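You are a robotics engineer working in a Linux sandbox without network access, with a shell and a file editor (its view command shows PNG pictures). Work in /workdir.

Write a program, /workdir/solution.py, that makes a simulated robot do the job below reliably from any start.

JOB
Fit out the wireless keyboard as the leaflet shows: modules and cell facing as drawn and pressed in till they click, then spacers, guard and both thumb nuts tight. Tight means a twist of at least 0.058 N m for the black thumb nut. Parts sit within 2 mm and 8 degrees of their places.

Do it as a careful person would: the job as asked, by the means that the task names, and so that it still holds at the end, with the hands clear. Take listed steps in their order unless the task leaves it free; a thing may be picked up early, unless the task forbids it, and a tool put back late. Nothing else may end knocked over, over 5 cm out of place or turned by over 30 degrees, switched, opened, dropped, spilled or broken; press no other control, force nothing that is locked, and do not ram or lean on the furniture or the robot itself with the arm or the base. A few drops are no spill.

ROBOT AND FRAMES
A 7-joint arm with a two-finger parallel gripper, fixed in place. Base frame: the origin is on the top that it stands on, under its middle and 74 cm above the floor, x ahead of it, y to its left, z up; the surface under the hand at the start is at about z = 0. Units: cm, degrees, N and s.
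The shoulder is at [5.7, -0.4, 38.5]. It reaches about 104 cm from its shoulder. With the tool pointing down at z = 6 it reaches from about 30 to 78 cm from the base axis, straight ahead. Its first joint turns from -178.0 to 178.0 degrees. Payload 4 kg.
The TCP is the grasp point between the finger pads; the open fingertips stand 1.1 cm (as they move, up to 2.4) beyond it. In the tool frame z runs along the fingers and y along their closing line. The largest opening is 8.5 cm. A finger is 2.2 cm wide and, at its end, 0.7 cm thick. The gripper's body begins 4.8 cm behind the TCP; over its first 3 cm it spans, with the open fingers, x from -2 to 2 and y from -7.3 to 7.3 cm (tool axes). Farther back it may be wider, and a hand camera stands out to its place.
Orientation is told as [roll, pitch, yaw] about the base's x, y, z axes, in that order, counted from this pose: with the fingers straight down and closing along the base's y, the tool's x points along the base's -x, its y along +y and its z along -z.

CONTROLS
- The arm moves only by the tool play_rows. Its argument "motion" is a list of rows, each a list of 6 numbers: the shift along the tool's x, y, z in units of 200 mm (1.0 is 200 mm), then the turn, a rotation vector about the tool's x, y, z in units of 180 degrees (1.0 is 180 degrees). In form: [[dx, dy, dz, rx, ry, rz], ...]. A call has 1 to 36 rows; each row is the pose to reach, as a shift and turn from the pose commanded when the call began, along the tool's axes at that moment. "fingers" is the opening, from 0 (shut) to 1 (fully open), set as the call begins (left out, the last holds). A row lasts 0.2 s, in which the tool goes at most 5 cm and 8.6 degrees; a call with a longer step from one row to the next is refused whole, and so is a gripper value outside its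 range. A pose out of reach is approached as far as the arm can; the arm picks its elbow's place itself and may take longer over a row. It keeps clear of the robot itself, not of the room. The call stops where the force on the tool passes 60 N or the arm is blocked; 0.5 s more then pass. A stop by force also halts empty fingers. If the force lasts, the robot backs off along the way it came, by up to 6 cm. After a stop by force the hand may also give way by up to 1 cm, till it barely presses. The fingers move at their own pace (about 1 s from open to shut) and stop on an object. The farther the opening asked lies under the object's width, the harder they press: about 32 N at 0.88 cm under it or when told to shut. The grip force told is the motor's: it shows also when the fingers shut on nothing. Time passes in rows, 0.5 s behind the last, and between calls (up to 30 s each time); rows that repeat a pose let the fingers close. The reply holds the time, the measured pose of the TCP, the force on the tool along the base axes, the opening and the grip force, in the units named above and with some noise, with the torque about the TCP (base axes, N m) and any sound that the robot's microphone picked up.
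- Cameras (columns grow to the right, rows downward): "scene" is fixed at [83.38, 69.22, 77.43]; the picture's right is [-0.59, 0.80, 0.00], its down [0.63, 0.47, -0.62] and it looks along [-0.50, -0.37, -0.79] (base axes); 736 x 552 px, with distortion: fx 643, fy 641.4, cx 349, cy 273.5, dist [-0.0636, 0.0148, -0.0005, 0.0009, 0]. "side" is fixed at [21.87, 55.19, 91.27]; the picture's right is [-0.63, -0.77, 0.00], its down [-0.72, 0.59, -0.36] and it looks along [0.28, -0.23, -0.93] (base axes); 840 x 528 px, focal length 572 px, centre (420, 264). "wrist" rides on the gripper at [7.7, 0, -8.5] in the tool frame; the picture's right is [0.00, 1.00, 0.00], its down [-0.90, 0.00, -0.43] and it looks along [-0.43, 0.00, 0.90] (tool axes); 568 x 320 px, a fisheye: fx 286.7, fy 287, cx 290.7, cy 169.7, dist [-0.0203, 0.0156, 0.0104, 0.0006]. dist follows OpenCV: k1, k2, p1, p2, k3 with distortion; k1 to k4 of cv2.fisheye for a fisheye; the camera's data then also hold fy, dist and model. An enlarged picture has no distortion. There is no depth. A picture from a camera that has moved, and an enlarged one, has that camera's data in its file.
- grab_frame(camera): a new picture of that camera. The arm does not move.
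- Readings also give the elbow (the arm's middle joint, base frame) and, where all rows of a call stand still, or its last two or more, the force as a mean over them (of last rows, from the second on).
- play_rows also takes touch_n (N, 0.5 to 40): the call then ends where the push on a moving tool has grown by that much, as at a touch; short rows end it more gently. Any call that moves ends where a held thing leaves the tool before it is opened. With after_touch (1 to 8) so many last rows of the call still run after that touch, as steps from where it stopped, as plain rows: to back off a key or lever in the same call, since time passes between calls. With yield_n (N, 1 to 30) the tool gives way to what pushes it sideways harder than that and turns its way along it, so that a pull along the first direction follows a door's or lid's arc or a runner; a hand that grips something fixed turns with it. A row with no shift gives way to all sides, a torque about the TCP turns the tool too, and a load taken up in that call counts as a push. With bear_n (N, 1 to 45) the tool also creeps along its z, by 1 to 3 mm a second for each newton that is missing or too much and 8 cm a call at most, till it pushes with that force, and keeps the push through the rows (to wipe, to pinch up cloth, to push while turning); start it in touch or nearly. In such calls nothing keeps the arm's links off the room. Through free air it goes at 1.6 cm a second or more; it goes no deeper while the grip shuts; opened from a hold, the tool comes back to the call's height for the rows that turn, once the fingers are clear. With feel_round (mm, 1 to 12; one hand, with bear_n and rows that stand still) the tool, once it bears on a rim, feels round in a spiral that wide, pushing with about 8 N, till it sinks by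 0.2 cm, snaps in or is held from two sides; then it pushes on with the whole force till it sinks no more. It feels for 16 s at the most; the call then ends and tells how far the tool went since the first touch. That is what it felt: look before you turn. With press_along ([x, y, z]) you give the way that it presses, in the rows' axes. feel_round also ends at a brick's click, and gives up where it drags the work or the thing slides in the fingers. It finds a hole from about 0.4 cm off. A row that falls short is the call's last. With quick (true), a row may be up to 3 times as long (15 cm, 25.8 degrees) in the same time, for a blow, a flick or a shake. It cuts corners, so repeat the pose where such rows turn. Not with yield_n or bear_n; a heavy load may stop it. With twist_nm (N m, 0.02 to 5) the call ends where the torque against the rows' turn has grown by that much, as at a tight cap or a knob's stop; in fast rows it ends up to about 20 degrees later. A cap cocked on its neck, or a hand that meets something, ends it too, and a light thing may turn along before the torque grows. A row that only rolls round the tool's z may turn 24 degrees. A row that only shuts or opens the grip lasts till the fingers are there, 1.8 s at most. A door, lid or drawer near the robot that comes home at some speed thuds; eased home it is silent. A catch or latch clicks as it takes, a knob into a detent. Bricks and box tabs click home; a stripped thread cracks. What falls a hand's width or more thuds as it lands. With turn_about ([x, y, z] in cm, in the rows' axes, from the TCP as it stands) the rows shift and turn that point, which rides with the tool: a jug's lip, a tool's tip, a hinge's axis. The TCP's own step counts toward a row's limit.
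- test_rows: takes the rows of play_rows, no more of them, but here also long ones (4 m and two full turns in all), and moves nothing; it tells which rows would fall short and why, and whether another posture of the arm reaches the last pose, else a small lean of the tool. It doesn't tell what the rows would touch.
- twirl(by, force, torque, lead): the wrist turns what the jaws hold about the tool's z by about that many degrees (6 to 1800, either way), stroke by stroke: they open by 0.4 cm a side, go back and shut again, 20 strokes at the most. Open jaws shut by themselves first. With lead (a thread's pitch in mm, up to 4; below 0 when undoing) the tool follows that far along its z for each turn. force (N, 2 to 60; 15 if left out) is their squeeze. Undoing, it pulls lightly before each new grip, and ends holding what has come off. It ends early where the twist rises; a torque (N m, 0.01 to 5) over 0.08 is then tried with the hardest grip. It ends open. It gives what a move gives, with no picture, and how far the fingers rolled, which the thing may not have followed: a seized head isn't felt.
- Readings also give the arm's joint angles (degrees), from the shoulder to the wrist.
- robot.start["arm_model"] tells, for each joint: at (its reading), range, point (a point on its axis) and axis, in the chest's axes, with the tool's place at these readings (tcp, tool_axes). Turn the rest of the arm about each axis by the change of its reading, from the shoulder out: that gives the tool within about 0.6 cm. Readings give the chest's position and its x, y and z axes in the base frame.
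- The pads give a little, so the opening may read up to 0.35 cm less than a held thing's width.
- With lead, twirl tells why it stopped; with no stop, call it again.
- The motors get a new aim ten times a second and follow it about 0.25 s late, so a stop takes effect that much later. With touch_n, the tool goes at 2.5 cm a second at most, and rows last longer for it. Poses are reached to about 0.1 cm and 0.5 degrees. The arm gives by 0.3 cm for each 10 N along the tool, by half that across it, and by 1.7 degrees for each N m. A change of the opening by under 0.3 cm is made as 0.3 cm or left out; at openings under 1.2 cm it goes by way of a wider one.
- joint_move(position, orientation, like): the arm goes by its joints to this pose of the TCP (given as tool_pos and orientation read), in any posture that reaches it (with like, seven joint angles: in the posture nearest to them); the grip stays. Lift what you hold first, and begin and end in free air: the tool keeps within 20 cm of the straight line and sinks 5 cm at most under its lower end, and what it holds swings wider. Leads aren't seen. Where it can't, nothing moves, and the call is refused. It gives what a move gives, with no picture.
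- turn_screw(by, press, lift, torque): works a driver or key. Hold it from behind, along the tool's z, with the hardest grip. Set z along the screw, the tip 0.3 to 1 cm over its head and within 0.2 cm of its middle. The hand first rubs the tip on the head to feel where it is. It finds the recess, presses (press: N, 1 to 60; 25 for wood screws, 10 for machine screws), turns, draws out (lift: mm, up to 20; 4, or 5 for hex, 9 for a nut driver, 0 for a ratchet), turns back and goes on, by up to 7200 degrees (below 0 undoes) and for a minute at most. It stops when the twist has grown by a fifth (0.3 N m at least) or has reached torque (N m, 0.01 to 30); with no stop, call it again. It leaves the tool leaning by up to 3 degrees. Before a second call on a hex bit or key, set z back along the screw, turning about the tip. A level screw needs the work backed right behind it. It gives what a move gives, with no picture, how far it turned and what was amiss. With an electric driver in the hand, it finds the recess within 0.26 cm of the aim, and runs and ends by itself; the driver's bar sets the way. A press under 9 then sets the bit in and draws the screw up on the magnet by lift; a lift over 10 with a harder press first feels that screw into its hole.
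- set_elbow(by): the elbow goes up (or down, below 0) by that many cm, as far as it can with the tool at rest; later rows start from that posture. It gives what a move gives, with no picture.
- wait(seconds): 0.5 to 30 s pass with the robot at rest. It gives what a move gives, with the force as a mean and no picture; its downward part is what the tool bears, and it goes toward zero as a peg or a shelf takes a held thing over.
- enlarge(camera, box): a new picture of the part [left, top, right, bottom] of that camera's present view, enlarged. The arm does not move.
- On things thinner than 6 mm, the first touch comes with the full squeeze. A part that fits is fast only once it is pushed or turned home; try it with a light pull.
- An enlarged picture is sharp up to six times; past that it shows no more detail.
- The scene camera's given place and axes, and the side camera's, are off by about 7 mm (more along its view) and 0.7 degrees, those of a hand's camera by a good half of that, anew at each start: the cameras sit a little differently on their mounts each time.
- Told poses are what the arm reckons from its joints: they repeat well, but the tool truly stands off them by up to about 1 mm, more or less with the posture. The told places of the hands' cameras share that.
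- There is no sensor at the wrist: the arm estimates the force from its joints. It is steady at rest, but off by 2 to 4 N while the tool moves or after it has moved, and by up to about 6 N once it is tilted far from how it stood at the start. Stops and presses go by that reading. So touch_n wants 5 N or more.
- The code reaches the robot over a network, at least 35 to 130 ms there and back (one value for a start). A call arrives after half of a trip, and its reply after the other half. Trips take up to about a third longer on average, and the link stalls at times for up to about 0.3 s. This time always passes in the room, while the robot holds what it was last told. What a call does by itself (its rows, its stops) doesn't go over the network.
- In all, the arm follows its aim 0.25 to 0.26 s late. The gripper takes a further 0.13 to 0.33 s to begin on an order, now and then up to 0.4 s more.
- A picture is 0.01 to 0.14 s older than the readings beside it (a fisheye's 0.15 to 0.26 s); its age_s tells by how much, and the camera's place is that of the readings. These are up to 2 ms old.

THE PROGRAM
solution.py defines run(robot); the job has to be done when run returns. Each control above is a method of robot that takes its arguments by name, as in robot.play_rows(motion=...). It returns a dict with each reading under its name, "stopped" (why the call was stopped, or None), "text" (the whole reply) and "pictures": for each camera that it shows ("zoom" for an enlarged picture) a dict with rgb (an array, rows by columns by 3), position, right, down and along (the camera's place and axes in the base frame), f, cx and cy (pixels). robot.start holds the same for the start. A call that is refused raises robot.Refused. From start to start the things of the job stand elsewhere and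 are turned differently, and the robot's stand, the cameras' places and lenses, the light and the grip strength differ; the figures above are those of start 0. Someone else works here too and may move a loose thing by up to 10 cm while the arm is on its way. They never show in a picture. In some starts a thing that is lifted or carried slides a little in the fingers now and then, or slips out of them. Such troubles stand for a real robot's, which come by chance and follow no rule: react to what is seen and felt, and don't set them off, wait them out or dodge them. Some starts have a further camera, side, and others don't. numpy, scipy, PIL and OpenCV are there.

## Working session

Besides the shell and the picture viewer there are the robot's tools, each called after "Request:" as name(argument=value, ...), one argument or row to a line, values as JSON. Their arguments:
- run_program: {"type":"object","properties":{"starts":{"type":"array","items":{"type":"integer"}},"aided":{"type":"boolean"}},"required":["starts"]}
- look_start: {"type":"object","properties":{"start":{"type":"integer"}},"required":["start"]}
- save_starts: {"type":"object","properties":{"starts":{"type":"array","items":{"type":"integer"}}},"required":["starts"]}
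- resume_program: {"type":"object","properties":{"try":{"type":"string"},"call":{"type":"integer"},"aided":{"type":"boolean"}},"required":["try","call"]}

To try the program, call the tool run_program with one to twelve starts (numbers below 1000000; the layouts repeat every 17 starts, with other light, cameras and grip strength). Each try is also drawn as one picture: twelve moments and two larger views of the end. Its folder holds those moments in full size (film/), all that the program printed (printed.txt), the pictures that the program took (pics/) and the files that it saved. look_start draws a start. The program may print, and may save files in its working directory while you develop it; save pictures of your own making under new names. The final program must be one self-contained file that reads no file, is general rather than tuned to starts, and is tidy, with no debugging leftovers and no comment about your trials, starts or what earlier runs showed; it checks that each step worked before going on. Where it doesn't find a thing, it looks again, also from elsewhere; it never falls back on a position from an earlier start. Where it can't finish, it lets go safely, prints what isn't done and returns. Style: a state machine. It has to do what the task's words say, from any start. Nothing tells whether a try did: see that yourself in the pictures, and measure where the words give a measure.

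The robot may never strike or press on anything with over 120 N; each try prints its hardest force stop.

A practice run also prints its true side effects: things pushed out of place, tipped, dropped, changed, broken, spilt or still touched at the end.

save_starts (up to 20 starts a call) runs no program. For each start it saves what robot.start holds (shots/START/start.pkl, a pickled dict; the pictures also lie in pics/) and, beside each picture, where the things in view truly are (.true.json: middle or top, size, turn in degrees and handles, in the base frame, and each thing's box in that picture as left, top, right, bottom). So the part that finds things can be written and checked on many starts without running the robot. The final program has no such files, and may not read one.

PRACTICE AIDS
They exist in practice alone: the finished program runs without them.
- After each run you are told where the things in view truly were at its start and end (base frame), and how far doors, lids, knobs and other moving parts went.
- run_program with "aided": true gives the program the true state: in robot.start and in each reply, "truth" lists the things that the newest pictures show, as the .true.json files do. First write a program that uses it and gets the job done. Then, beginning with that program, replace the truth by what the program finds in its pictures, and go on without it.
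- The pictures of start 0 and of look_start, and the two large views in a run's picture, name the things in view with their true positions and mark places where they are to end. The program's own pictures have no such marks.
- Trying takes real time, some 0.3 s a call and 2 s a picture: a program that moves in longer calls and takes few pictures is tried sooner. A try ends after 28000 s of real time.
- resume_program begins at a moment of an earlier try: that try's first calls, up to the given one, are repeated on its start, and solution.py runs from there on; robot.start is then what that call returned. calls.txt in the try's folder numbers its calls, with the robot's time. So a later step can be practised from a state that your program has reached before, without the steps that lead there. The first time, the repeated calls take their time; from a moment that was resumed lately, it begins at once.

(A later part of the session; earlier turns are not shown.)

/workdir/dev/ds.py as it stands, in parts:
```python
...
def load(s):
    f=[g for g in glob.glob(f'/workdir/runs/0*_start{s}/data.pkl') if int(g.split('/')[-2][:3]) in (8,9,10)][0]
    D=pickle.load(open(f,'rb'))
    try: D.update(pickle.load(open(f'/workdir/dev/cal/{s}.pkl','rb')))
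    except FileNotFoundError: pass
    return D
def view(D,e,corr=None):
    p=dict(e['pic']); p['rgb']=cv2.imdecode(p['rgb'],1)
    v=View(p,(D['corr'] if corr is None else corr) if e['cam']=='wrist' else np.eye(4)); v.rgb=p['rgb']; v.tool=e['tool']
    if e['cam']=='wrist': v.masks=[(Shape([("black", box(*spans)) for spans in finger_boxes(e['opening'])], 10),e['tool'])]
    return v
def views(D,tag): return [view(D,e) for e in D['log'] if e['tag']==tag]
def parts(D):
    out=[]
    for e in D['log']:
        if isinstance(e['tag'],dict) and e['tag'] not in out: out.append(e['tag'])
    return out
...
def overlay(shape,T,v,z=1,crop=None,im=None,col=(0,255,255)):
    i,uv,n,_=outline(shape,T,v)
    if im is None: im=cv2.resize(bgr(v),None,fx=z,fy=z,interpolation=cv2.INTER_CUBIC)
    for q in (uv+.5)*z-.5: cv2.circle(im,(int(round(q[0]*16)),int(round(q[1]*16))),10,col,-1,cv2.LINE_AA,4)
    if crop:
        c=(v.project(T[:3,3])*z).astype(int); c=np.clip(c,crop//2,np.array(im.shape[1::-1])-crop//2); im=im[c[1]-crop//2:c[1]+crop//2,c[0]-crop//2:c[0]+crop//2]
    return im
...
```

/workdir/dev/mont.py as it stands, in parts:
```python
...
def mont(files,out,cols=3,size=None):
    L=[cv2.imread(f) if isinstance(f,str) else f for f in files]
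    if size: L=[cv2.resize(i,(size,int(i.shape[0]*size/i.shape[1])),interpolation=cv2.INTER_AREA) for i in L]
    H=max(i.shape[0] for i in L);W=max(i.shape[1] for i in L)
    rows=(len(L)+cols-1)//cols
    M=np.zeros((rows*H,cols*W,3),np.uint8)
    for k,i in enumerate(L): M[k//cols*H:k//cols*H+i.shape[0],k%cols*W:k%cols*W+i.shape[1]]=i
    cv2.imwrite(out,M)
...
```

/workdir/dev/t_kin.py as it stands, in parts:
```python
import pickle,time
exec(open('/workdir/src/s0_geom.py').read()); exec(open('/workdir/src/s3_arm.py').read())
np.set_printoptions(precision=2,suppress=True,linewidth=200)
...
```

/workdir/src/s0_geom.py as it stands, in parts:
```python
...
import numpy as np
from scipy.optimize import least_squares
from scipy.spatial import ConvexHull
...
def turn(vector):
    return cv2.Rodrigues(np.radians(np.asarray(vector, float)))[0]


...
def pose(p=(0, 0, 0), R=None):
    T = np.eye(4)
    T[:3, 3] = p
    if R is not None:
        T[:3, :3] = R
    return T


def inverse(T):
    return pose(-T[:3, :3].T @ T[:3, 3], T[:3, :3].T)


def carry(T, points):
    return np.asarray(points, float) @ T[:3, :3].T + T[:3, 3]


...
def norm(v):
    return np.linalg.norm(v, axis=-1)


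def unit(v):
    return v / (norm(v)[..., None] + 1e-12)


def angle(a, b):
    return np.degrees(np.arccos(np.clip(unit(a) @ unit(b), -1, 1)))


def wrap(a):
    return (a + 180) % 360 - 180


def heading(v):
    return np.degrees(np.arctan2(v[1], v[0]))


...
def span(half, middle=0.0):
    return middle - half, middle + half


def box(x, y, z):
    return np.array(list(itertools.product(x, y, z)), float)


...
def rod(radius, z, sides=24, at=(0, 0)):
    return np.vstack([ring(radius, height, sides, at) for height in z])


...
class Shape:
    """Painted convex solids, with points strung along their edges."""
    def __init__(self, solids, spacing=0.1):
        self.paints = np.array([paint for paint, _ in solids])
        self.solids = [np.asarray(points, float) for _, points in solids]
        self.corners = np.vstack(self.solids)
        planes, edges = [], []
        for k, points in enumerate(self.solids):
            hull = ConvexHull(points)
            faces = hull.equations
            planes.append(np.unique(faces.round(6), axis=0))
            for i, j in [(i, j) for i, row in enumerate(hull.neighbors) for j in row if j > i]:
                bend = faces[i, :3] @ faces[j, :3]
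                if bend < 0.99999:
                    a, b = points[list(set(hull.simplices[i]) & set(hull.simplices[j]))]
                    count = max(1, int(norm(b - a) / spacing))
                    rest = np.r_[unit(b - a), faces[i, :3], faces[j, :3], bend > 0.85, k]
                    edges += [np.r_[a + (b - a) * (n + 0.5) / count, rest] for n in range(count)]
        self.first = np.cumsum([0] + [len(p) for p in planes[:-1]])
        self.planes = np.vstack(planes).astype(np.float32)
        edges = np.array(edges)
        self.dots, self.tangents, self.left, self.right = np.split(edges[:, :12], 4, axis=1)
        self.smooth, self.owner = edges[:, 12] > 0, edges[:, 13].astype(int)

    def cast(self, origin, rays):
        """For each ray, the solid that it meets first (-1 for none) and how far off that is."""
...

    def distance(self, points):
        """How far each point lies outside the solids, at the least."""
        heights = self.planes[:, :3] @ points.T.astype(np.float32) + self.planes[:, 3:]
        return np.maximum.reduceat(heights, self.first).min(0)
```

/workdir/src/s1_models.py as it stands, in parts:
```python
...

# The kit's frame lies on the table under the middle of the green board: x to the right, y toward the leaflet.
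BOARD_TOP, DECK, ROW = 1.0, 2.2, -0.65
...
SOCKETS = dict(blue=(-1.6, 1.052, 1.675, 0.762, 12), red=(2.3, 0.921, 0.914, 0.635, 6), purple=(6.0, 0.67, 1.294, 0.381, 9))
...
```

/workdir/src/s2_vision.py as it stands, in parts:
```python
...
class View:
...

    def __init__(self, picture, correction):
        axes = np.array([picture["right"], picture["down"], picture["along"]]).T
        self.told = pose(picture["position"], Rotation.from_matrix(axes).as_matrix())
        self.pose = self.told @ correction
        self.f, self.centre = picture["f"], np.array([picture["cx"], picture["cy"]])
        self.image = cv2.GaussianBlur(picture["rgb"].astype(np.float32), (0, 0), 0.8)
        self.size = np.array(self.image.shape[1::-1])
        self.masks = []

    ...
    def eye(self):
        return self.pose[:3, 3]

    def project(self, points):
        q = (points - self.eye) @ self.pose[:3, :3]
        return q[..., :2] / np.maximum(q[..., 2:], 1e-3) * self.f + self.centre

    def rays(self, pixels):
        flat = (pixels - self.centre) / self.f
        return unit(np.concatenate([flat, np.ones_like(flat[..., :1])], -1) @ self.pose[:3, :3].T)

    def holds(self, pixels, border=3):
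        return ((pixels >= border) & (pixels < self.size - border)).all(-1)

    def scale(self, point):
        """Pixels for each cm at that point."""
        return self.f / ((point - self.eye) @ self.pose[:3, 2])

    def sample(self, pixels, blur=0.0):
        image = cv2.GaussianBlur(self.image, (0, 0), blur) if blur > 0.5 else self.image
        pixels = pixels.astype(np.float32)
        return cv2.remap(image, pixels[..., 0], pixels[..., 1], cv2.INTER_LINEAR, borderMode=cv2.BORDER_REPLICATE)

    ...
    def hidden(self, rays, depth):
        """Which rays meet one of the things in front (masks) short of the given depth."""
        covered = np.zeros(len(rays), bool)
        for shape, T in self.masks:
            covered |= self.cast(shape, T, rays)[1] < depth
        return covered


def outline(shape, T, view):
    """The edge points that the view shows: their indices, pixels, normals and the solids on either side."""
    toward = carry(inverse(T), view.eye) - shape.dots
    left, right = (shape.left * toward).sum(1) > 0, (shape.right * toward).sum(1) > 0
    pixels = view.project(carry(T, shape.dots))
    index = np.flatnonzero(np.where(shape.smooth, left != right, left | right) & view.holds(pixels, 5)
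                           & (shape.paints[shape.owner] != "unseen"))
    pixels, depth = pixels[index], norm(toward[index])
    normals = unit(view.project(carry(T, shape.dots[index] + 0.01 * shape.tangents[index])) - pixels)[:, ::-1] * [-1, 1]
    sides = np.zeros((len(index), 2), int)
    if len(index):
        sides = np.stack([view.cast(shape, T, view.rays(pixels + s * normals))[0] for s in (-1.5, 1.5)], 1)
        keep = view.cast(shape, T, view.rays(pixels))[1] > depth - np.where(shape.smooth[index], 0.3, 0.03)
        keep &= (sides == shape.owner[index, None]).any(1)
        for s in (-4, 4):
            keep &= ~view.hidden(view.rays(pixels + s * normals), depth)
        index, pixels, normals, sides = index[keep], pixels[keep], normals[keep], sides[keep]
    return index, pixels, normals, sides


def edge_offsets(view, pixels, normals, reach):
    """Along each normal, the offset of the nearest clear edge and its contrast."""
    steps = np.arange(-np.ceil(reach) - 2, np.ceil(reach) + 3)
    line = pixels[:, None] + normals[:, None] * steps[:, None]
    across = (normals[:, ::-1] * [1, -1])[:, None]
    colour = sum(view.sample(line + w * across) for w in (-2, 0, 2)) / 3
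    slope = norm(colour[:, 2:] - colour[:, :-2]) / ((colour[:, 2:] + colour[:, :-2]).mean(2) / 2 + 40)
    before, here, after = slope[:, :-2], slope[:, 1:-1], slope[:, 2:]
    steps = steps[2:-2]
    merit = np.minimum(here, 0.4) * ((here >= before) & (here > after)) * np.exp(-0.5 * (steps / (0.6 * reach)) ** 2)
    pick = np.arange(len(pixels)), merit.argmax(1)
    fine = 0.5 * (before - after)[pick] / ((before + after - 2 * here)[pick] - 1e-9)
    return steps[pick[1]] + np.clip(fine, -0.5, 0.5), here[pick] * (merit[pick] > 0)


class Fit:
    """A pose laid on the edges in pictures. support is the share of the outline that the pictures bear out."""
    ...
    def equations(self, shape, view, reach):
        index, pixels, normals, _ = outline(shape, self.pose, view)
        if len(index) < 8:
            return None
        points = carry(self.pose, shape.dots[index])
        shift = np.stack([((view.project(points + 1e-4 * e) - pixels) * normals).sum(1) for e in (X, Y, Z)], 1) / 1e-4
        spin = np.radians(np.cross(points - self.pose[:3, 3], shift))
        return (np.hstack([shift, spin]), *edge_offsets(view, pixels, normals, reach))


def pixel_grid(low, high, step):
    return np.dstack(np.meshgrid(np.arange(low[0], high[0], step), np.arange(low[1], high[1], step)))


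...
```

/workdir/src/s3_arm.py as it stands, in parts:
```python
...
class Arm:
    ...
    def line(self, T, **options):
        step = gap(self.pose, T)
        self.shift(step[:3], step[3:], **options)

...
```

```bash
cd /workdir && cat >> src/s1_models.py <<'EOF'


def module_solids(paint, half_x, half_y, fittings, pads=True):
    """A module's frame lies in the middle of its board; its marked end is toward y."""
    row, count = SOCKETS[paint][3:]
    solids = [(paint, box(span(half_x), span(half_y), span(0.08)))]
    solids += [(finish, box(span(half), y, (0.08, 0.08 + height))) for finish, half, y, height in fittings]
    for x in (-row, row):
        solids.append(("black", box(span(0.125, x), span(0.127 * count), (-0.33, -0.08))))
        for y in (np.arange(count) - (count - 1) / 2) * 0.254:
            solids.append(("gold", box(span(0.034, x), span(0.034, y), (-0.93, -0.33))))
            solids += [("gold", rod(0.097, (0.08, 0.082), 12, (x, y)))] * pads
    return solids


def lying(points):
    return points[:, [0, 2, 1]]


SHAPES = dict(
    blue=Shape(module_solids("blue", 0.9, 1.65, [("steel", 0.43, (1.02, 1.73), 0.31), ("black", 0.35, (-0.6, 0.1), 0.09)])),
    red=Shape(module_solids("red", 0.8, 1.4, [("steel", 0.49, (-1.19, 0.28), 0.23)])),
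    purple=Shape(module_solids("purple", 0.7, 1.9, [("black", 0.6, (-1.8, 1.2), 0.21), ("gold", 0.45, (1.2, 1.91), 0.11)], False)),
    cell=Shape([("green", lying(rod(0.7, (-2.3, 1.2)))), ("red", lying(rod(0.7, (1.2, 2.35)))),
                ("steel", lying(rod(0.68, (-2.5, -2.3)))), ("steel", lying(rod(0.27, (2.35, 2.5))))]),
    spacer=Shape([("gold", rod(0.6, span(1.0), 6)), ("hole", rod(0.23, span(1.002), 6))]),
    nut=Shape([("black", np.vstack([rod(0.79, (-0.33, 0.33)), rod(0.7, span(0.42))])), ("black", rod(0.47, (-0.88, -0.42))),
               ("hole", rod(0.21, (-0.882, 0.422)))]))
ORIGIN = dict(blue=0.93, red=0.93, purple=0.93, cell=0.7, spacer=1.0, nut=0.88)
EOF
cat > dev/t6.py <<'EOF'
exec(open('/workdir/dev/ds.py').read())
KIND={'blue':'blue','red':'red','purple':'purple','green':'cell','brass':'spacer','black':'nut'}
def white(D):
    C=[]
    for v in views(D,'calib'):
        uv=v.project(carry(D['kit'],box(np.arange(-8,8.1,0.5),(-3.9,-3.6,1.6),(DECK,)))); uv=uv[v.holds(uv)]
        c=v.sample(uv[None])[0]; C.append(c[c.max(1)<240])
    C=np.vstack(C); return np.median(C/C[:,[1]],0)
if __name__=='__main__':
    S={}
    for st in range(17):
        D=load(st); w=white(D); print(st,w)
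        c=pickle.load(open(f'/workdir/dev/cal/{st}.pkl','rb')); c['white']=w; pickle.dump(c,open(f'/workdir/dev/cal/{st}.pkl','wb'))
        for t in parts(D):
            k=KIND[t['name'].split()[0]]
            if t['tilt']: continue
            T=pose([*t['centre'][:2],t['foot_top_z'][0]+ORIGIN[k]],turn(Z*t['yaw'])); sh=SHAPES[k]
            for v in views(D,t):
                g=pixel_grid((0,0),(568,568),4); sol=v.cast(sh,T,v.rays(g.reshape(-1,2)))[0].reshape(g.shape[:2]); c=v.sample(g,1.5)/w
                pm=np.where(sol<0,'bg',sh.paints[sol])
                for p in set(pm.ravel()):
                    m=cv2.erode((pm==p).astype(np.uint8),np.ones((5,5) if p!='hole' else (3,3)))>0
                    a=c[m]; 
                    if len(a): S.setdefault((k,p) if p!='bg' else ('',p),[]).append(a[np.random.randint(len(a),size=60)])
    pickle.dump(S,open('/workdir/dev/cols.pkl','wb'))
    import matplotlib; matplotlib.use('Agg'); import matplotlib.pyplot as P
EOF
python3 dev/t6.py 2>&1 | tail -20
```

```text
2 [1.055 1.    0.895]
3 [0.975 1.    0.999]
4 [1.03  1.    0.942]
5 [0.993 1.    0.937]
6 [1.002 1.    0.974]
7 [1.007 1.    0.916]
8 [0.976 1.    0.938]
9 [1.047 1.    0.891]
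10 [1.069 1.    0.879]
11 [1.008 1.    0.926]
12 [1.009 1.    0.964]
13 [1.037 1.    0.905]
14 [0.996 1.    0.913]
15 [1.094 1.    0.9  ]
16 [1.025 1.    0.954]
Traceback (most recent call last):
  File "/workdir/dev/t6.py", line 26, in <module>
    import matplotlib; matplotlib.use('Agg'); import matplotlib.pyplot as P
    ^^^^^^^^^^^^^^^^^
ModuleNotFoundError: No module named 'matplotlib'
```

```bash
cd /workdir && cat > dev/t7.py <<'EOF'
import pickle,numpy as np,cv2,sys
sys.path.insert(0,'/workdir/dev'); from mont import mont
S=pickle.load(open('/workdir/dev/cols.pkl','rb')); ims=[]
for k,L in S.items():
    a=np.vstack(L); l=np.log(a+10); x=l[:,0]-l[:,1]; y=l[:,2]-l[:,1]; z=l.mean(1)
    im=np.full((300,450,3),255,np.uint8)
    cv2.line(im,(100,0),(100,300),(200,200,200)); cv2.line(im,(0,150),(450,150),(200,200,200)); cv2.line(im,(300,0),(300,300),(0,0,0))
    for i in range(len(a)):
        c=tuple(int(v) for v in np.clip(a[i,::-1],0,220))
        cv2.circle(im,(int(100+x[i]*120),int(150-y[i]*120)),1,c,-1); cv2.circle(im,(int(300+(z[i]-2.5)*45),int(150-y[i]*120)),1,c,-1)
    cv2.putText(im,' '.join(k),(5,15),0,0.5,(0,0,0)); ims.append(im)
mont(ims,'/workdir/v/a.png',4)
EOF
python3 dev/t7.py
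```

```text
(no output)
```

View /workdir/v/a.png

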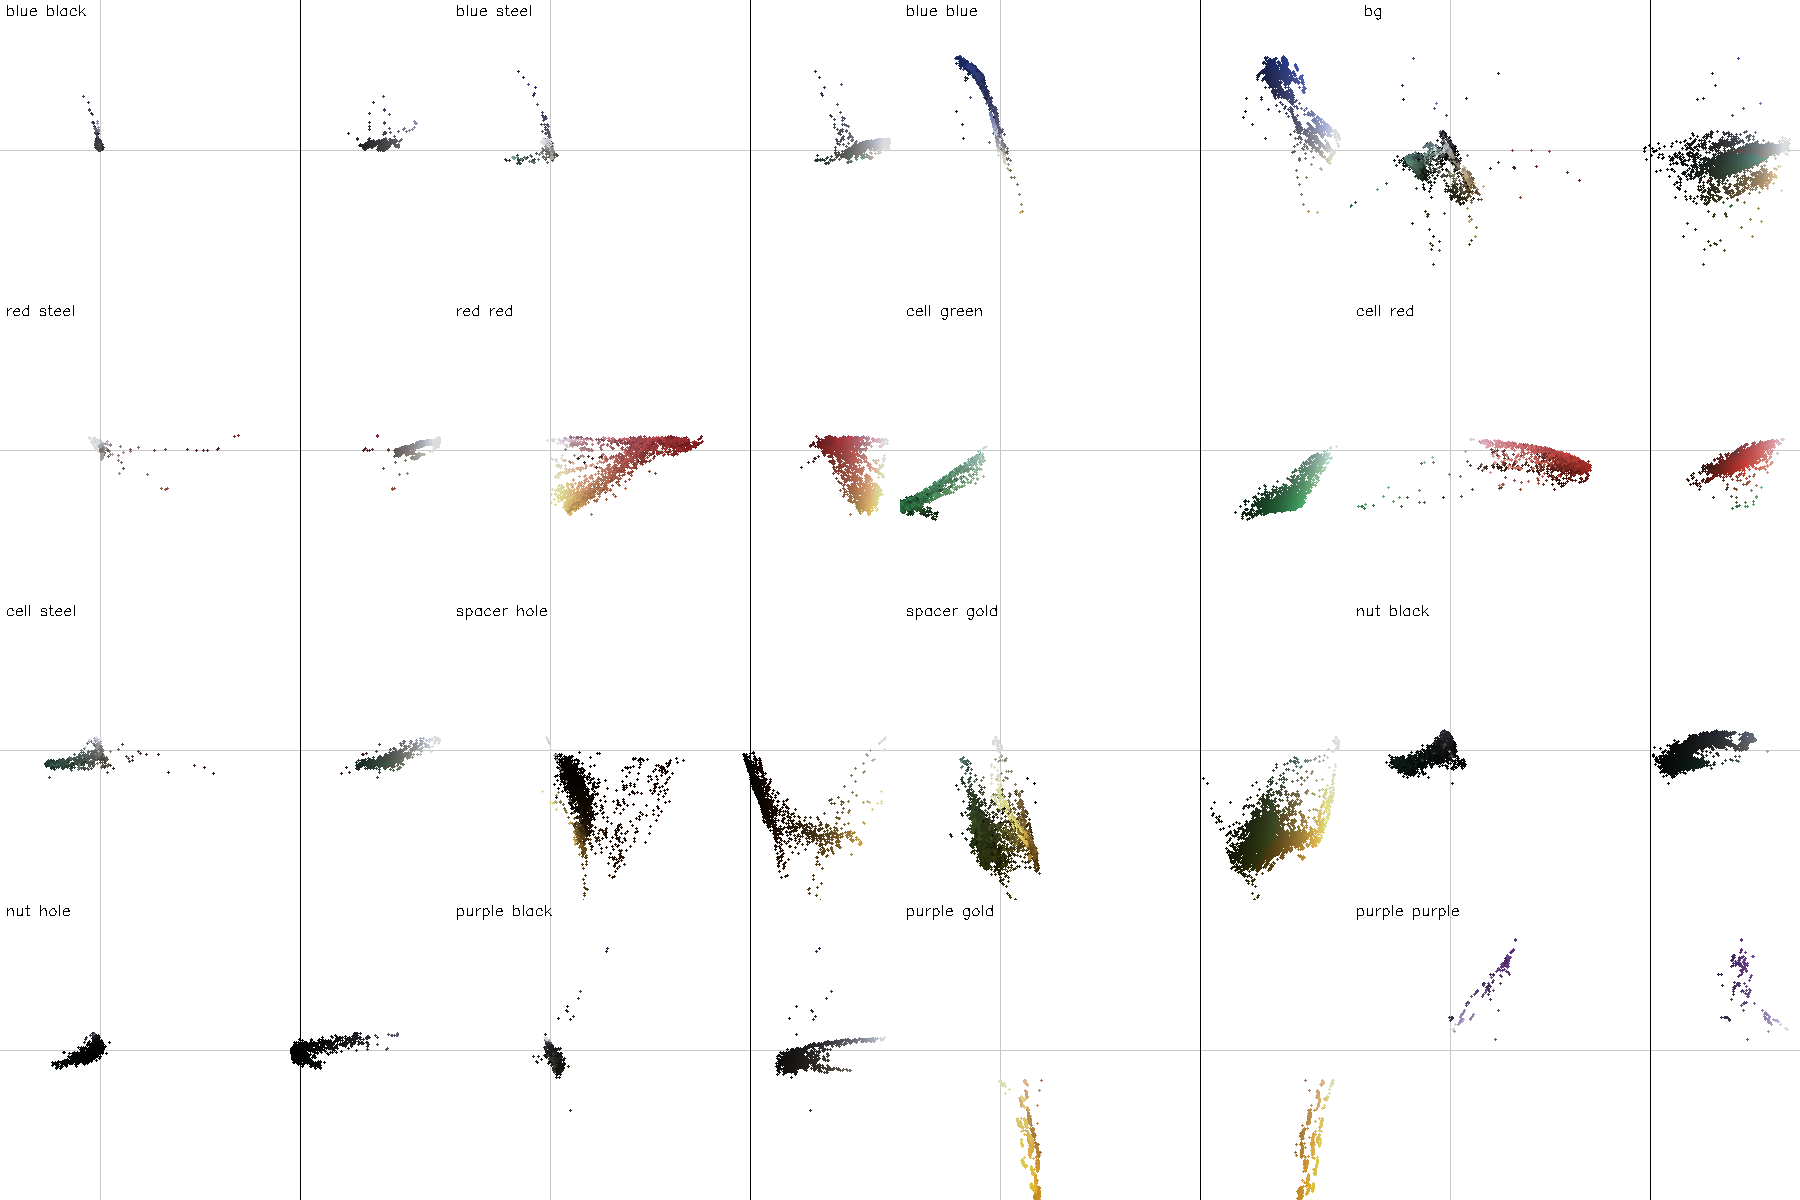

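```bash
cd /workdir && python3 - <<'EOF'
import re
p='src/s0_geom.py'; s=open(p).read()
s=s.replace("""                if bend < 0.99999:
                    a, b = points[list(set(hull.simplices[i]) & set(hull.simplices[j]))]
""","""                a, b = points[list(set(hull.simplices[i]) & set(hull.simplices[j]))]
                if bend < 0.99999 and norm(b - a) > 0.01:
""")
s=s.replace('''    def distance(self, points):''','''    def edges_seen(self, eye):
        """The indices of the edge points that show from there."""
        toward = eye - self.dots
        left, right = (self.left * toward).sum(1) > 0, (self.right * toward).sum(1) > 0
        index = np.flatnonzero(np.where(self.smooth, left != right, left | right) & (self.paints[self.owner] != "unseen"))
        toward, aside = toward[index], 0.02 * unit(np.cross(self.tangents[index], toward[index]))
        open_air = self.cast(eye, unit(-toward))[1] > norm(toward) - np.where(self.smooth[index], 0.3, 0.03)
        beside = [self.cast(eye, unit(s * aside - toward))[0] == self.owner[index] for s in (-1, 1)]
        return index[open_air & (beside[0] | beside[1])]

    def distance(self, points):''')
open(p,'w').write(s)
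p='src/s2_vision.py'; s=open(p).read()
a=s.index('def outline'); b=s.index('def edge_offsets')
s=s[:a]+'''def outline(shape, T, view):
    """The edge points that the view shows, with their pixels and their normals in the picture."""
    index = shape.edges_seen(carry(inverse(T), view.eye))
    points = carry(T, shape.dots[index])
    pixels = view.project(points)
    normals = unit(view.project(points + 0.01 * shape.tangents[index] @ T[:3, :3].T) - pixels)[:, ::-1] * [-1, 1]
    keep = view.holds(pixels, 5)
    for side in (-4, 4):
        keep &= ~view.hidden(view.rays(pixels + side * normals), norm(points - view.eye))
    return points[keep], pixels[keep], normals[keep]


'''+s[b:]
s=s.replace('''        index, pixels, normals, _ = outline(shape, self.pose, view)
        if len(index) < 8:
            return None
        points = carry(self.pose, shape.dots[index])
''','''        points, pixels, normals = outline(shape, self.pose, view)
        if len(points) < 8:
            return None
''')
s=s.replace('def __init__(self, picture, correction):','def __init__(self, picture, correction, white=(1, 1, 1)):')
s=s.replace('cv2.GaussianBlur(picture["rgb"].astype(np.float32), (0, 0), 0.8)','cv2.GaussianBlur(np.float32(picture["rgb"] / white), (0, 0), 0.8)')
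s+='''

def tint(colours):
    """Colours in terms that shade changes little: two ratios and a muted brightness."""
    logs = np.log(np.asarray(colours, np.float32) + 10)
    return np.stack([logs[..., 0] - logs[..., 1], logs[..., 2] - logs[..., 1], 0.15 * logs.mean(-1)], -1)


def likeness(tints, paint):
    """From 0 to 1, how well each tint goes with the range of the paint's shades."""
    least = np.full(tints.shape[:-1], np.inf, np.float32)
    shades = tint(SHADES[paint])
    for a, b in zip(shades, shades[1:]):
        share = np.clip((tints - a) @ (b - a) / ((b - a) @ (b - a)), 0, 1)
        least = np.minimum(least, norm(tints - a - share[..., None] * (b - a)))
    return 1 / (1 + (least / 0.1) ** 4)


def commonness(tints, examples):
    """From 0 to 1, how usual each tint is among the examples, or among their shadows."""
    def cells(values):
        return tuple(np.clip((values - [-1, -1, 0.3]) / 0.025, 0, [79, 79, 23]).astype(int).reshape(-1, 3).T)

    counts = np.zeros((80, 80, 24))
    for darker, weight in enumerate((1, 0.6, 0.4, 0.2, 0.1, 0.04)):
        np.add.at(counts, cells(examples - [0, 0, 0.03 * darker]), weight / len(examples))
    return np.tanh(gaussian_filter(counts, (1.2, 1.2, 0.8))[cells(tints)] / 0.001).reshape(tints.shape[:-1])


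class Pattern:
    """Spots on a shape's faces and dots on its long edges, with the directions from which each one shows."""

    def __init__(self, shape):
        dice = np.random.default_rng(0)
        hulls = [ConvexHull(points) for points in shape.solids]
        triangles = np.vstack([hull.points[hull.simplices] for hull in hulls])
        areas = norm(np.cross(triangles[:, 1] - triangles[:, 0], triangles[:, 2] - triangles[:, 0])) / 2
        pick = np.searchsorted(np.cumsum(areas), (np.arange(500) + 0.5) / 500 * areas.sum())
        spots = (triangles[pick] * dice.dirichlet((1, 1, 1), 500)[..., None]).sum(1)
        normals = np.vstack([hull.equations[:, :3] for hull in hulls])[pick] * areas.sum() / 500
        paints = np.repeat(shape.paints, [len(hull.simplices) for hull in hulls])[pick]
        self.directions = unit(dice.normal(size=(600, 3)))
        exposed = np.array([shape.cast(eye, unit(spots - eye))[1] > norm(spots - eye) - 0.001 for eye in 19 * self.directions])
        keep = exposed.any(0)
        self.spots, self.normals, self.exposed = np.float32(spots[keep]), np.float32(normals[keep]), exposed[:, keep]
        self.paints, self.layers = np.unique(paints[keep], return_inverse=True)
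        long = np.array([np.ptp(points, axis=0).max() > 0.3 and len(points) > 8 or np.ptp(points, axis=0).max() > 0.65
                         for points in shape.solids])[shape.owner]
        seen = [index[long[index]] for index in map(shape.edges_seen, 19 * self.directions)]
        picks = np.array([index[np.linspace(0, len(index) - 1, 100).astype(int)] for index in seen])
        self.dots, self.tangents = np.float32(shape.dots[picks]), np.float32(shape.tangents[picks])
        self.length = np.array([len(index) for index in seen]) * 0.1


class Match:
    """Rates many poses of a pattern at once by the colours and the edges in one view."""
    STEP = 4

    def __init__(self, pattern, view, centre, radius):
        self.pattern, self.view, self.scale = pattern, view, view.scale(centre) / self.STEP
        grid = pixel_grid((0, 0), view.size, self.STEP)
        tints = tint(view.sample(grid, 1.5))
        shown = ~view.hidden(view.rays(grid.reshape(-1, 2)), norm(centre - view.eye) + 0.5).reshape(grid.shape[:2])
        around = shown & (norm(grid - view.project(centre)) > radius * view.scale(centre))
        usual = commonness(tints, tints[around if around.sum() > 500 else shown])
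        maps = [np.clip(np.log((likeness(tints, paint) + 0.02) / (usual + 0.02)) / 3, -1, 1) for paint in pattern.paints]
        smooth = cv2.GaussianBlur(view.image, (0, 0), 1.2)
        dx, dy = (cv2.Sobel(smooth, -1, *order) / (smooth.mean(2, keepdims=True) + 40) for order in ((1, 0), (0, 1)))
        twofold = np.dstack([(dx * dx - dy * dy).sum(2), 2 * (dx * dy).sum(2)])
        strength = norm(twofold)[..., None]
        maps += list(cv2.resize(twofold / (strength + 0.03), grid.shape[1::-1], interpolation=cv2.INTER_AREA).transpose(2, 0, 1))
        self.sharp = np.float32(maps) * shown

    def blur(self, width):
        self.maps = gaussian_filter(self.sharp, (0, width * self.scale, width * self.scale))
        self.maps[-2:] *= np.hypot(1, 1.6 * width * self.scale)
        self.maps[:, [0, -1]] = self.maps[:, :, [0, -1]] = 0

    def rate(self, R, t):
        pattern, view = self.pattern, self.view
        toward = np.float32((unit(view.eye - t)[:, None] @ R)[:, 0])
        side = (toward @ pattern.directions.T).argmax(1)
        axes, origin = np.float32(R.transpose(0, 2, 1) @ view.pose[:3, :3]), np.float32((t - view.eye) @ view.pose[:3, :3])[:, None]

        def cells(q):
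            return [np.clip((q[..., k] / q[..., 2] * view.f + view.centre[k]) / self.STEP + 0.5, 0, size - 1).astype(np.int32)
                    for k, size in zip((1, 0), self.maps.shape[1:])]

        rows, columns = cells(pattern.spots @ axes + origin)
        colour = (np.maximum(toward @ pattern.normals.T, 0) * pattern.exposed[side] * self.maps[pattern.layers, rows, columns]).sum(1)
        rows, columns = cells(pattern.dots[side] @ axes + origin)
        a, b = np.moveaxis((pattern.tangents[side] @ axes)[..., :2], 2, 0)
        edge = (b * b - a * a) * self.maps[-2, rows, columns] - 2 * a * b * self.maps[-1, rows, columns]
        return colour + EDGEW * pattern.length[side] * (edge - 0.3 * (a * a + b * b)).mean(1)


EDGEW=0.25
def search(pattern, views, R, t, count=4):
    """Breeds the best from many guesses at a pose; gives the leading ones that differ from each other."""
    dice = np.random.default_rng(0)
    matches = [Match(pattern, view, t.mean(0), norm(pattern.spots).max() + 0.5) for view in views]
    for width, kept, rounds in ((0.2, 200, 4), (0.1, 80, 5), (0.05, 30, 6), (0.025, 12, 6)):
        for match in matches:
            match.blur(width)
        merit = sum(match.rate(R, t) for match in matches)
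        leaders = distinct(R, merit, kept)
        R, t, merit = R[leaders], t[leaders], merit[leaders]
        for _ in range(rounds):
            size = width * dice.uniform(0.2, 1, (12, len(R), 1))
            young_R = Rotation.from_rotvec((dice.normal(size=(12, len(R), 3)) * size).reshape(-1, 3)).as_matrix() @ np.tile(R, (12, 1, 1))
            young_t = (t + dice.normal(size=(12, len(R), 3)) * size).reshape(-1, 3)
            young = sum(match.rate(young_R, young_t) for match in matches)
            best = young.reshape(12, -1).argmax(0) * len(R) + np.arange(len(R))
            better = young[best] > merit
            R[better], t[better], merit[better] = young_R[best[better]], young_t[best[better]], young[best[better]]
    return [(merit[k], pose(t[k], R[k])) for k in distinct(R, merit, count)]


def distinct(R, merit, count):
    order, leaders = np.argsort(-merit), []
    while len(order) and len(leaders) < count:
        leaders.append(order[0])
        order = order[(R[order] * R[order[0]]).sum((1, 2)) < 2.93]
    return leaders
'''
open(p,'w').write(s)
p='src/s0_geom.py'; s=open(p).read()
s=s.replace('from scipy.optimize','from scipy.ndimage import gaussian_filter\nfrom scipy.optimize')
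open(p,'w').write(s)
p='src/s1_models.py'; s=open(p).read()
s=s.replace('''# The kit's frame''','''# Each paint's shades, from the dullest to the one under glare.
SHADES = dict(blue=[(12, 22, 60), (25, 42, 105), (70, 80, 145), (165, 168, 200)],
              red=[(70, 12, 14), (140, 30, 34), (160, 85, 92), (215, 175, 185)],
              purple=[(45, 18, 70), (90, 45, 130), (130, 100, 160), (185, 165, 205)],
              green=[(8, 42, 18), (28, 95, 48), (60, 160, 95), (85, 170, 115)],
              gold=[(22, 35, 10), (55, 65, 22), (100, 75, 22), (185, 135, 45), (235, 210, 110)],
              black=[(8, 18, 14), (12, 12, 12), (30, 30, 33), (65, 65, 72)],
              steel=[(85, 85, 85), (140, 140, 145), (245, 245, 255)],
              hole=[(0, 0, 0), (12, 7, 3)])

# The kit's frame''')
open(p,'w').write(s)
p='dev/ds.py'; s=open(p).read()
s=s.replace("else np.eye(4)); v.rgb","else np.eye(4),D.get('white',np.ones(3))); v.rgb").replace("i,uv,n,_=outline","i,uv,n=outline")
s+='''KIND={'blue':'blue','red':'red','purple':'purple','green':'cell','brass':'spacer','black':'nut'}
def kind(t): return KIND[t['name'].split()[0]]
'''
open(p,'w').write(s)
EOF
cat > dev/t8.py <<'EOF'
exec(open('/workdir/dev/ds.py').read())
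k=sys.argv[1]; t0=time.time(); pat=Pattern(SHAPES[k]); print('pattern',time.time()-t0,len(pat.spots))
rng=np.random.default_rng(1); ims=[]; out={}
for st in range(17):
    D=load(st)
    for t in parts(D):
        if kind(t)!=k: continue
        V=views(D,t)[:2]; c=np.array(t['centre'])+rng.normal(size=3)*0.25; t0=time.time()
        n=6000; R=Rotation.random(n,random_state=0).as_matrix(); tt=c+rng.normal(size=(n,3))*0.3
        H=search(pat,V,R,tt); t1=time.time()
        F=[Fit(SHAPES[k],T,V,(8,6,4,3,2)) for m,T in H]
        f=F[0]; T=f.pose
        print(st,'tilt',t['tilt'],round(angle(T[:3,2],Z)),'yaw',round(wrap(heading(T[:3,1])-90-t['yaw'])),(T[:3,3]-t['centre']).round(2),[(round(float(m),1),round(float(f.support),2)) for (m,_),f in zip(H,F)],round(t1-t0,1),round(time.time()-t1,1))
        ims+=[cv2.resize(overlay(SHAPES[k],T,v,1,400),(240,240),interpolation=cv2.INTER_AREA) for v in V]
mont(ims,f'/workdir/v/{k}.png',8)
EOF
export OMP_NUM_THREADS=1 OPENBLAS_NUM_THREADS=1; (python3 dev/t8.py blue > /tmp/o1 2>&1 &  python3 dev/t8.py purple > /tmp/o2 2>&1; wait); cat /tmp/o1 /tmp/o2
```

```text
pattern 14.056576013565063 400
0 tilt 0 0 yaw 0 [0.04 0.12 0.3 ] [(7.6, 0.64), (6.5, 0.36), (5.1, 0.28), (4.9, 0.26)] 0.7 0.7
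1 tilt 0 1 yaw 0 [ 0.05 -0.01  0.19] [(14.6, 0.59), (10.6, 0.39), (9.9, 0.52), (8.9, 0.32)] 0.6 0.7
2 tilt 0 0 yaw 0 [0.03 0.05 0.33] [(12.7, 0.65), (11.5, 0.45), (10.1, 0.26), (9.4, 0.29)] 0.6 0.7
3 tilt 0 7 yaw 3 [ 0.11  0.13 -0.17] [(8.1, 0.41), (6.8, 0.26), (6.4, 0.37), (5.4, 0.34)] 0.6 0.7
4 tilt 0 1 yaw 0 [-0.01 -0.03  0.25] [(13.3, 0.73), (10.7, 0.41), (8.9, 0.6), (7.8, 0.26)] 0.6 0.7
5 tilt 0 7 yaw 0 [-0.14  0.12  0.2 ] [(13.7, 0.45), (12.4, 0.42), (10.4, 0.35), (10.2, 0.31)] 0.6 0.7
6 tilt 0 11 yaw 0 [-0.02  0.01  0.22] [(11.2, 0.55), (8.6, 0.52), (6.5, 0.3), (6.3, 0.34)] 0.6 0.7
7 tilt 173 162 yaw -179 [-0.16 -0.09 -0.3 ] [(13.2, 0.37), (12.7, 0.57), (11.0, 0.32), (9.1, 0.27)] 0.6 0.7
8 tilt 0 0 yaw 0 [0.08 0.05 0.24] [(14.0, 0.82), (7.5, 0.25), (7.3, 0.3), (7.1, 0.46)] 0.6 0.6
9 tilt 0 0 yaw 0 [0.04 0.05 0.28] [(12.2, 0.74), (8.4, 0.33), (7.9, 0.31), (7.8, 0.45)] 0.6 0.6
10 tilt 173 150 yaw -174 [ 0.06  0.07 -0.63] [(11.5, 0.34), (11.5, 0.37), (11.0, 0.32), (10.9, 0.52)] 0.6 0.7
11 tilt 0 0 yaw 0 [-0.02 -0.04  0.32] [(12.6, 0.91), (10.0, 0.3), (8.9, 0.28), (7.8, 0.32)] 0.6 0.7
12 tilt 0 3 yaw 0 [-0.07  0.03  0.19] [(11.9, 0.62), (11.9, 0.75), (9.1, 0.34), (7.7, 0.33)] 0.6 0.7
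13 tilt 0 1 yaw 0 [0.02 0.07 0.19] [(13.6, 0.76), (8.7, 0.26), (8.6, 0.59), (8.4, 0.24)] 0.6 0.7
14 tilt 0 9 yaw 0 [0.15 0.08 0.07] [(12.3, 0.43), (11.5, 0.46), (8.4, 0.31), (7.3, 0.48)] 0.7 0.7
15 tilt 0 15 yaw 1 [ 0.01 -0.09  0.15] [(6.0, 0.37), (5.0, 0.3), (4.4, 0.29), (4.4, 0.28)] 0.6 0.7
16 tilt 0 0 yaw 0 [0.06 0.01 0.25] [(14.9, 0.68), (11.0, 0.37), (10.1, 0.32), (9.8, 0.26)] 0.6 0.7
pattern 2.9362146854400635 316
0 tilt 180 180 yaw -180 [ 0.01  0.11 -0.3 ] [(13.8, 0.75), (13.0, 0.75), (8.6, 0.26), (7.6, 0.36)] 0.6 0.2
1 tilt 0 1 yaw 0 [-0.08  0.08  0.21] [(13.8, 0.68), (13.7, 0.7), (11.1, 0.33), (10.3, 0.36)] 0.5 0.2
2 tilt 0 18 yaw -2 [-0.12 -0.01  0.22] [(11.3, 0.43), (10.8, 0.49), (9.8, 0.35), (9.5, 0.33)] 0.5 0.2
3 tilt 0 1 yaw -1 [-0.03  0.05  0.28] [(14.3, 0.72), (11.2, 0.27), (10.1, 0.23), (9.7, 0.22)] 0.6 0.2
4 tilt 69 66 yaw 0 [ 0.07 -0.28  0.11] [(5.5, 0.42), (4.9, 0.46), (3.9, 0.31), (3.4, 0.28)] 0.6 0.2
5 tilt 32 33 yaw 0 [-0.31 -0.09  0.  ] [(5.6, 0.44), (4.1, 0.48), (3.5, 0.29), (2.2, 0.28)] 0.6 0.2
6 tilt 0 1 yaw -1 [0.06 0.05 0.31] [(11.9, 0.64), (10.3, 0.49), (8.6, 0.43), (8.4, 0.58)] 0.6 0.2
7 tilt 0 0 yaw 0 [-0.03 -0.04  0.31] [(14.3, 0.73), (10.8, 0.57), (10.3, 0.41), (9.0, 0.28)] 0.5 0.2
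8 tilt 0 1 yaw 0 [-0.06  0.07  0.28] [(13.3, 0.59), (9.6, 0.35), (8.6, 0.56), (8.3, 0.29)] 0.6 0.2
9 tilt 180 179 yaw 0 [-0.06 -0.05 -0.15] [(14.6, 0.71), (14.0, 0.61), (9.6, 0.34), (9.3, 0.56)] 0.6 0.2
10 tilt 180 179 yaw 0 [-0.11  0.01 -0.54] [(13.4, 0.66), (12.3, 0.58), (8.9, 0.29), (8.7, 0.35)] 0.6 0.2
11 tilt 180 178 yaw -179 [-0.02  0.02 -0.48] [(12.4, 0.76), (12.0, 0.43), (11.2, 0.47), (11.1, 0.77)] 0.5 0.2
12 tilt 0 0 yaw -1 [ 0.02 -0.03  0.23] [(12.3, 0.89), (7.0, 0.33), (6.6, 0.33), (5.9, 0.43)] 0.6 0.2
13 tilt 0 4 yaw 1 [ 0.   -0.02  0.14] [(17.2, 0.52), (14.4, 0.42), (12.8, 0.52), (10.8, 0.41)] 0.6 0.2
14 tilt 0 1 yaw 0 [0.08 0.11 0.26] [(15.2, 0.72), (11.9, 0.73), (11.8, 0.48), (10.2, 0.56)] 0.6 0.2
15 tilt 5 5 yaw 0 [ 0.01 -0.11  0.18] [(17.2, 0.79), (12.9, 0.41), (12.0, 0.56), (11.3, 0.35)] 0.6 0.2
16 tilt 0 2 yaw 0 [-0.05 -0.02  0.13] [(12.5, 0.67), (9.5, 0.52), (7.8, 0.36), (7.1, 0.57)] 0.5 0.2
```

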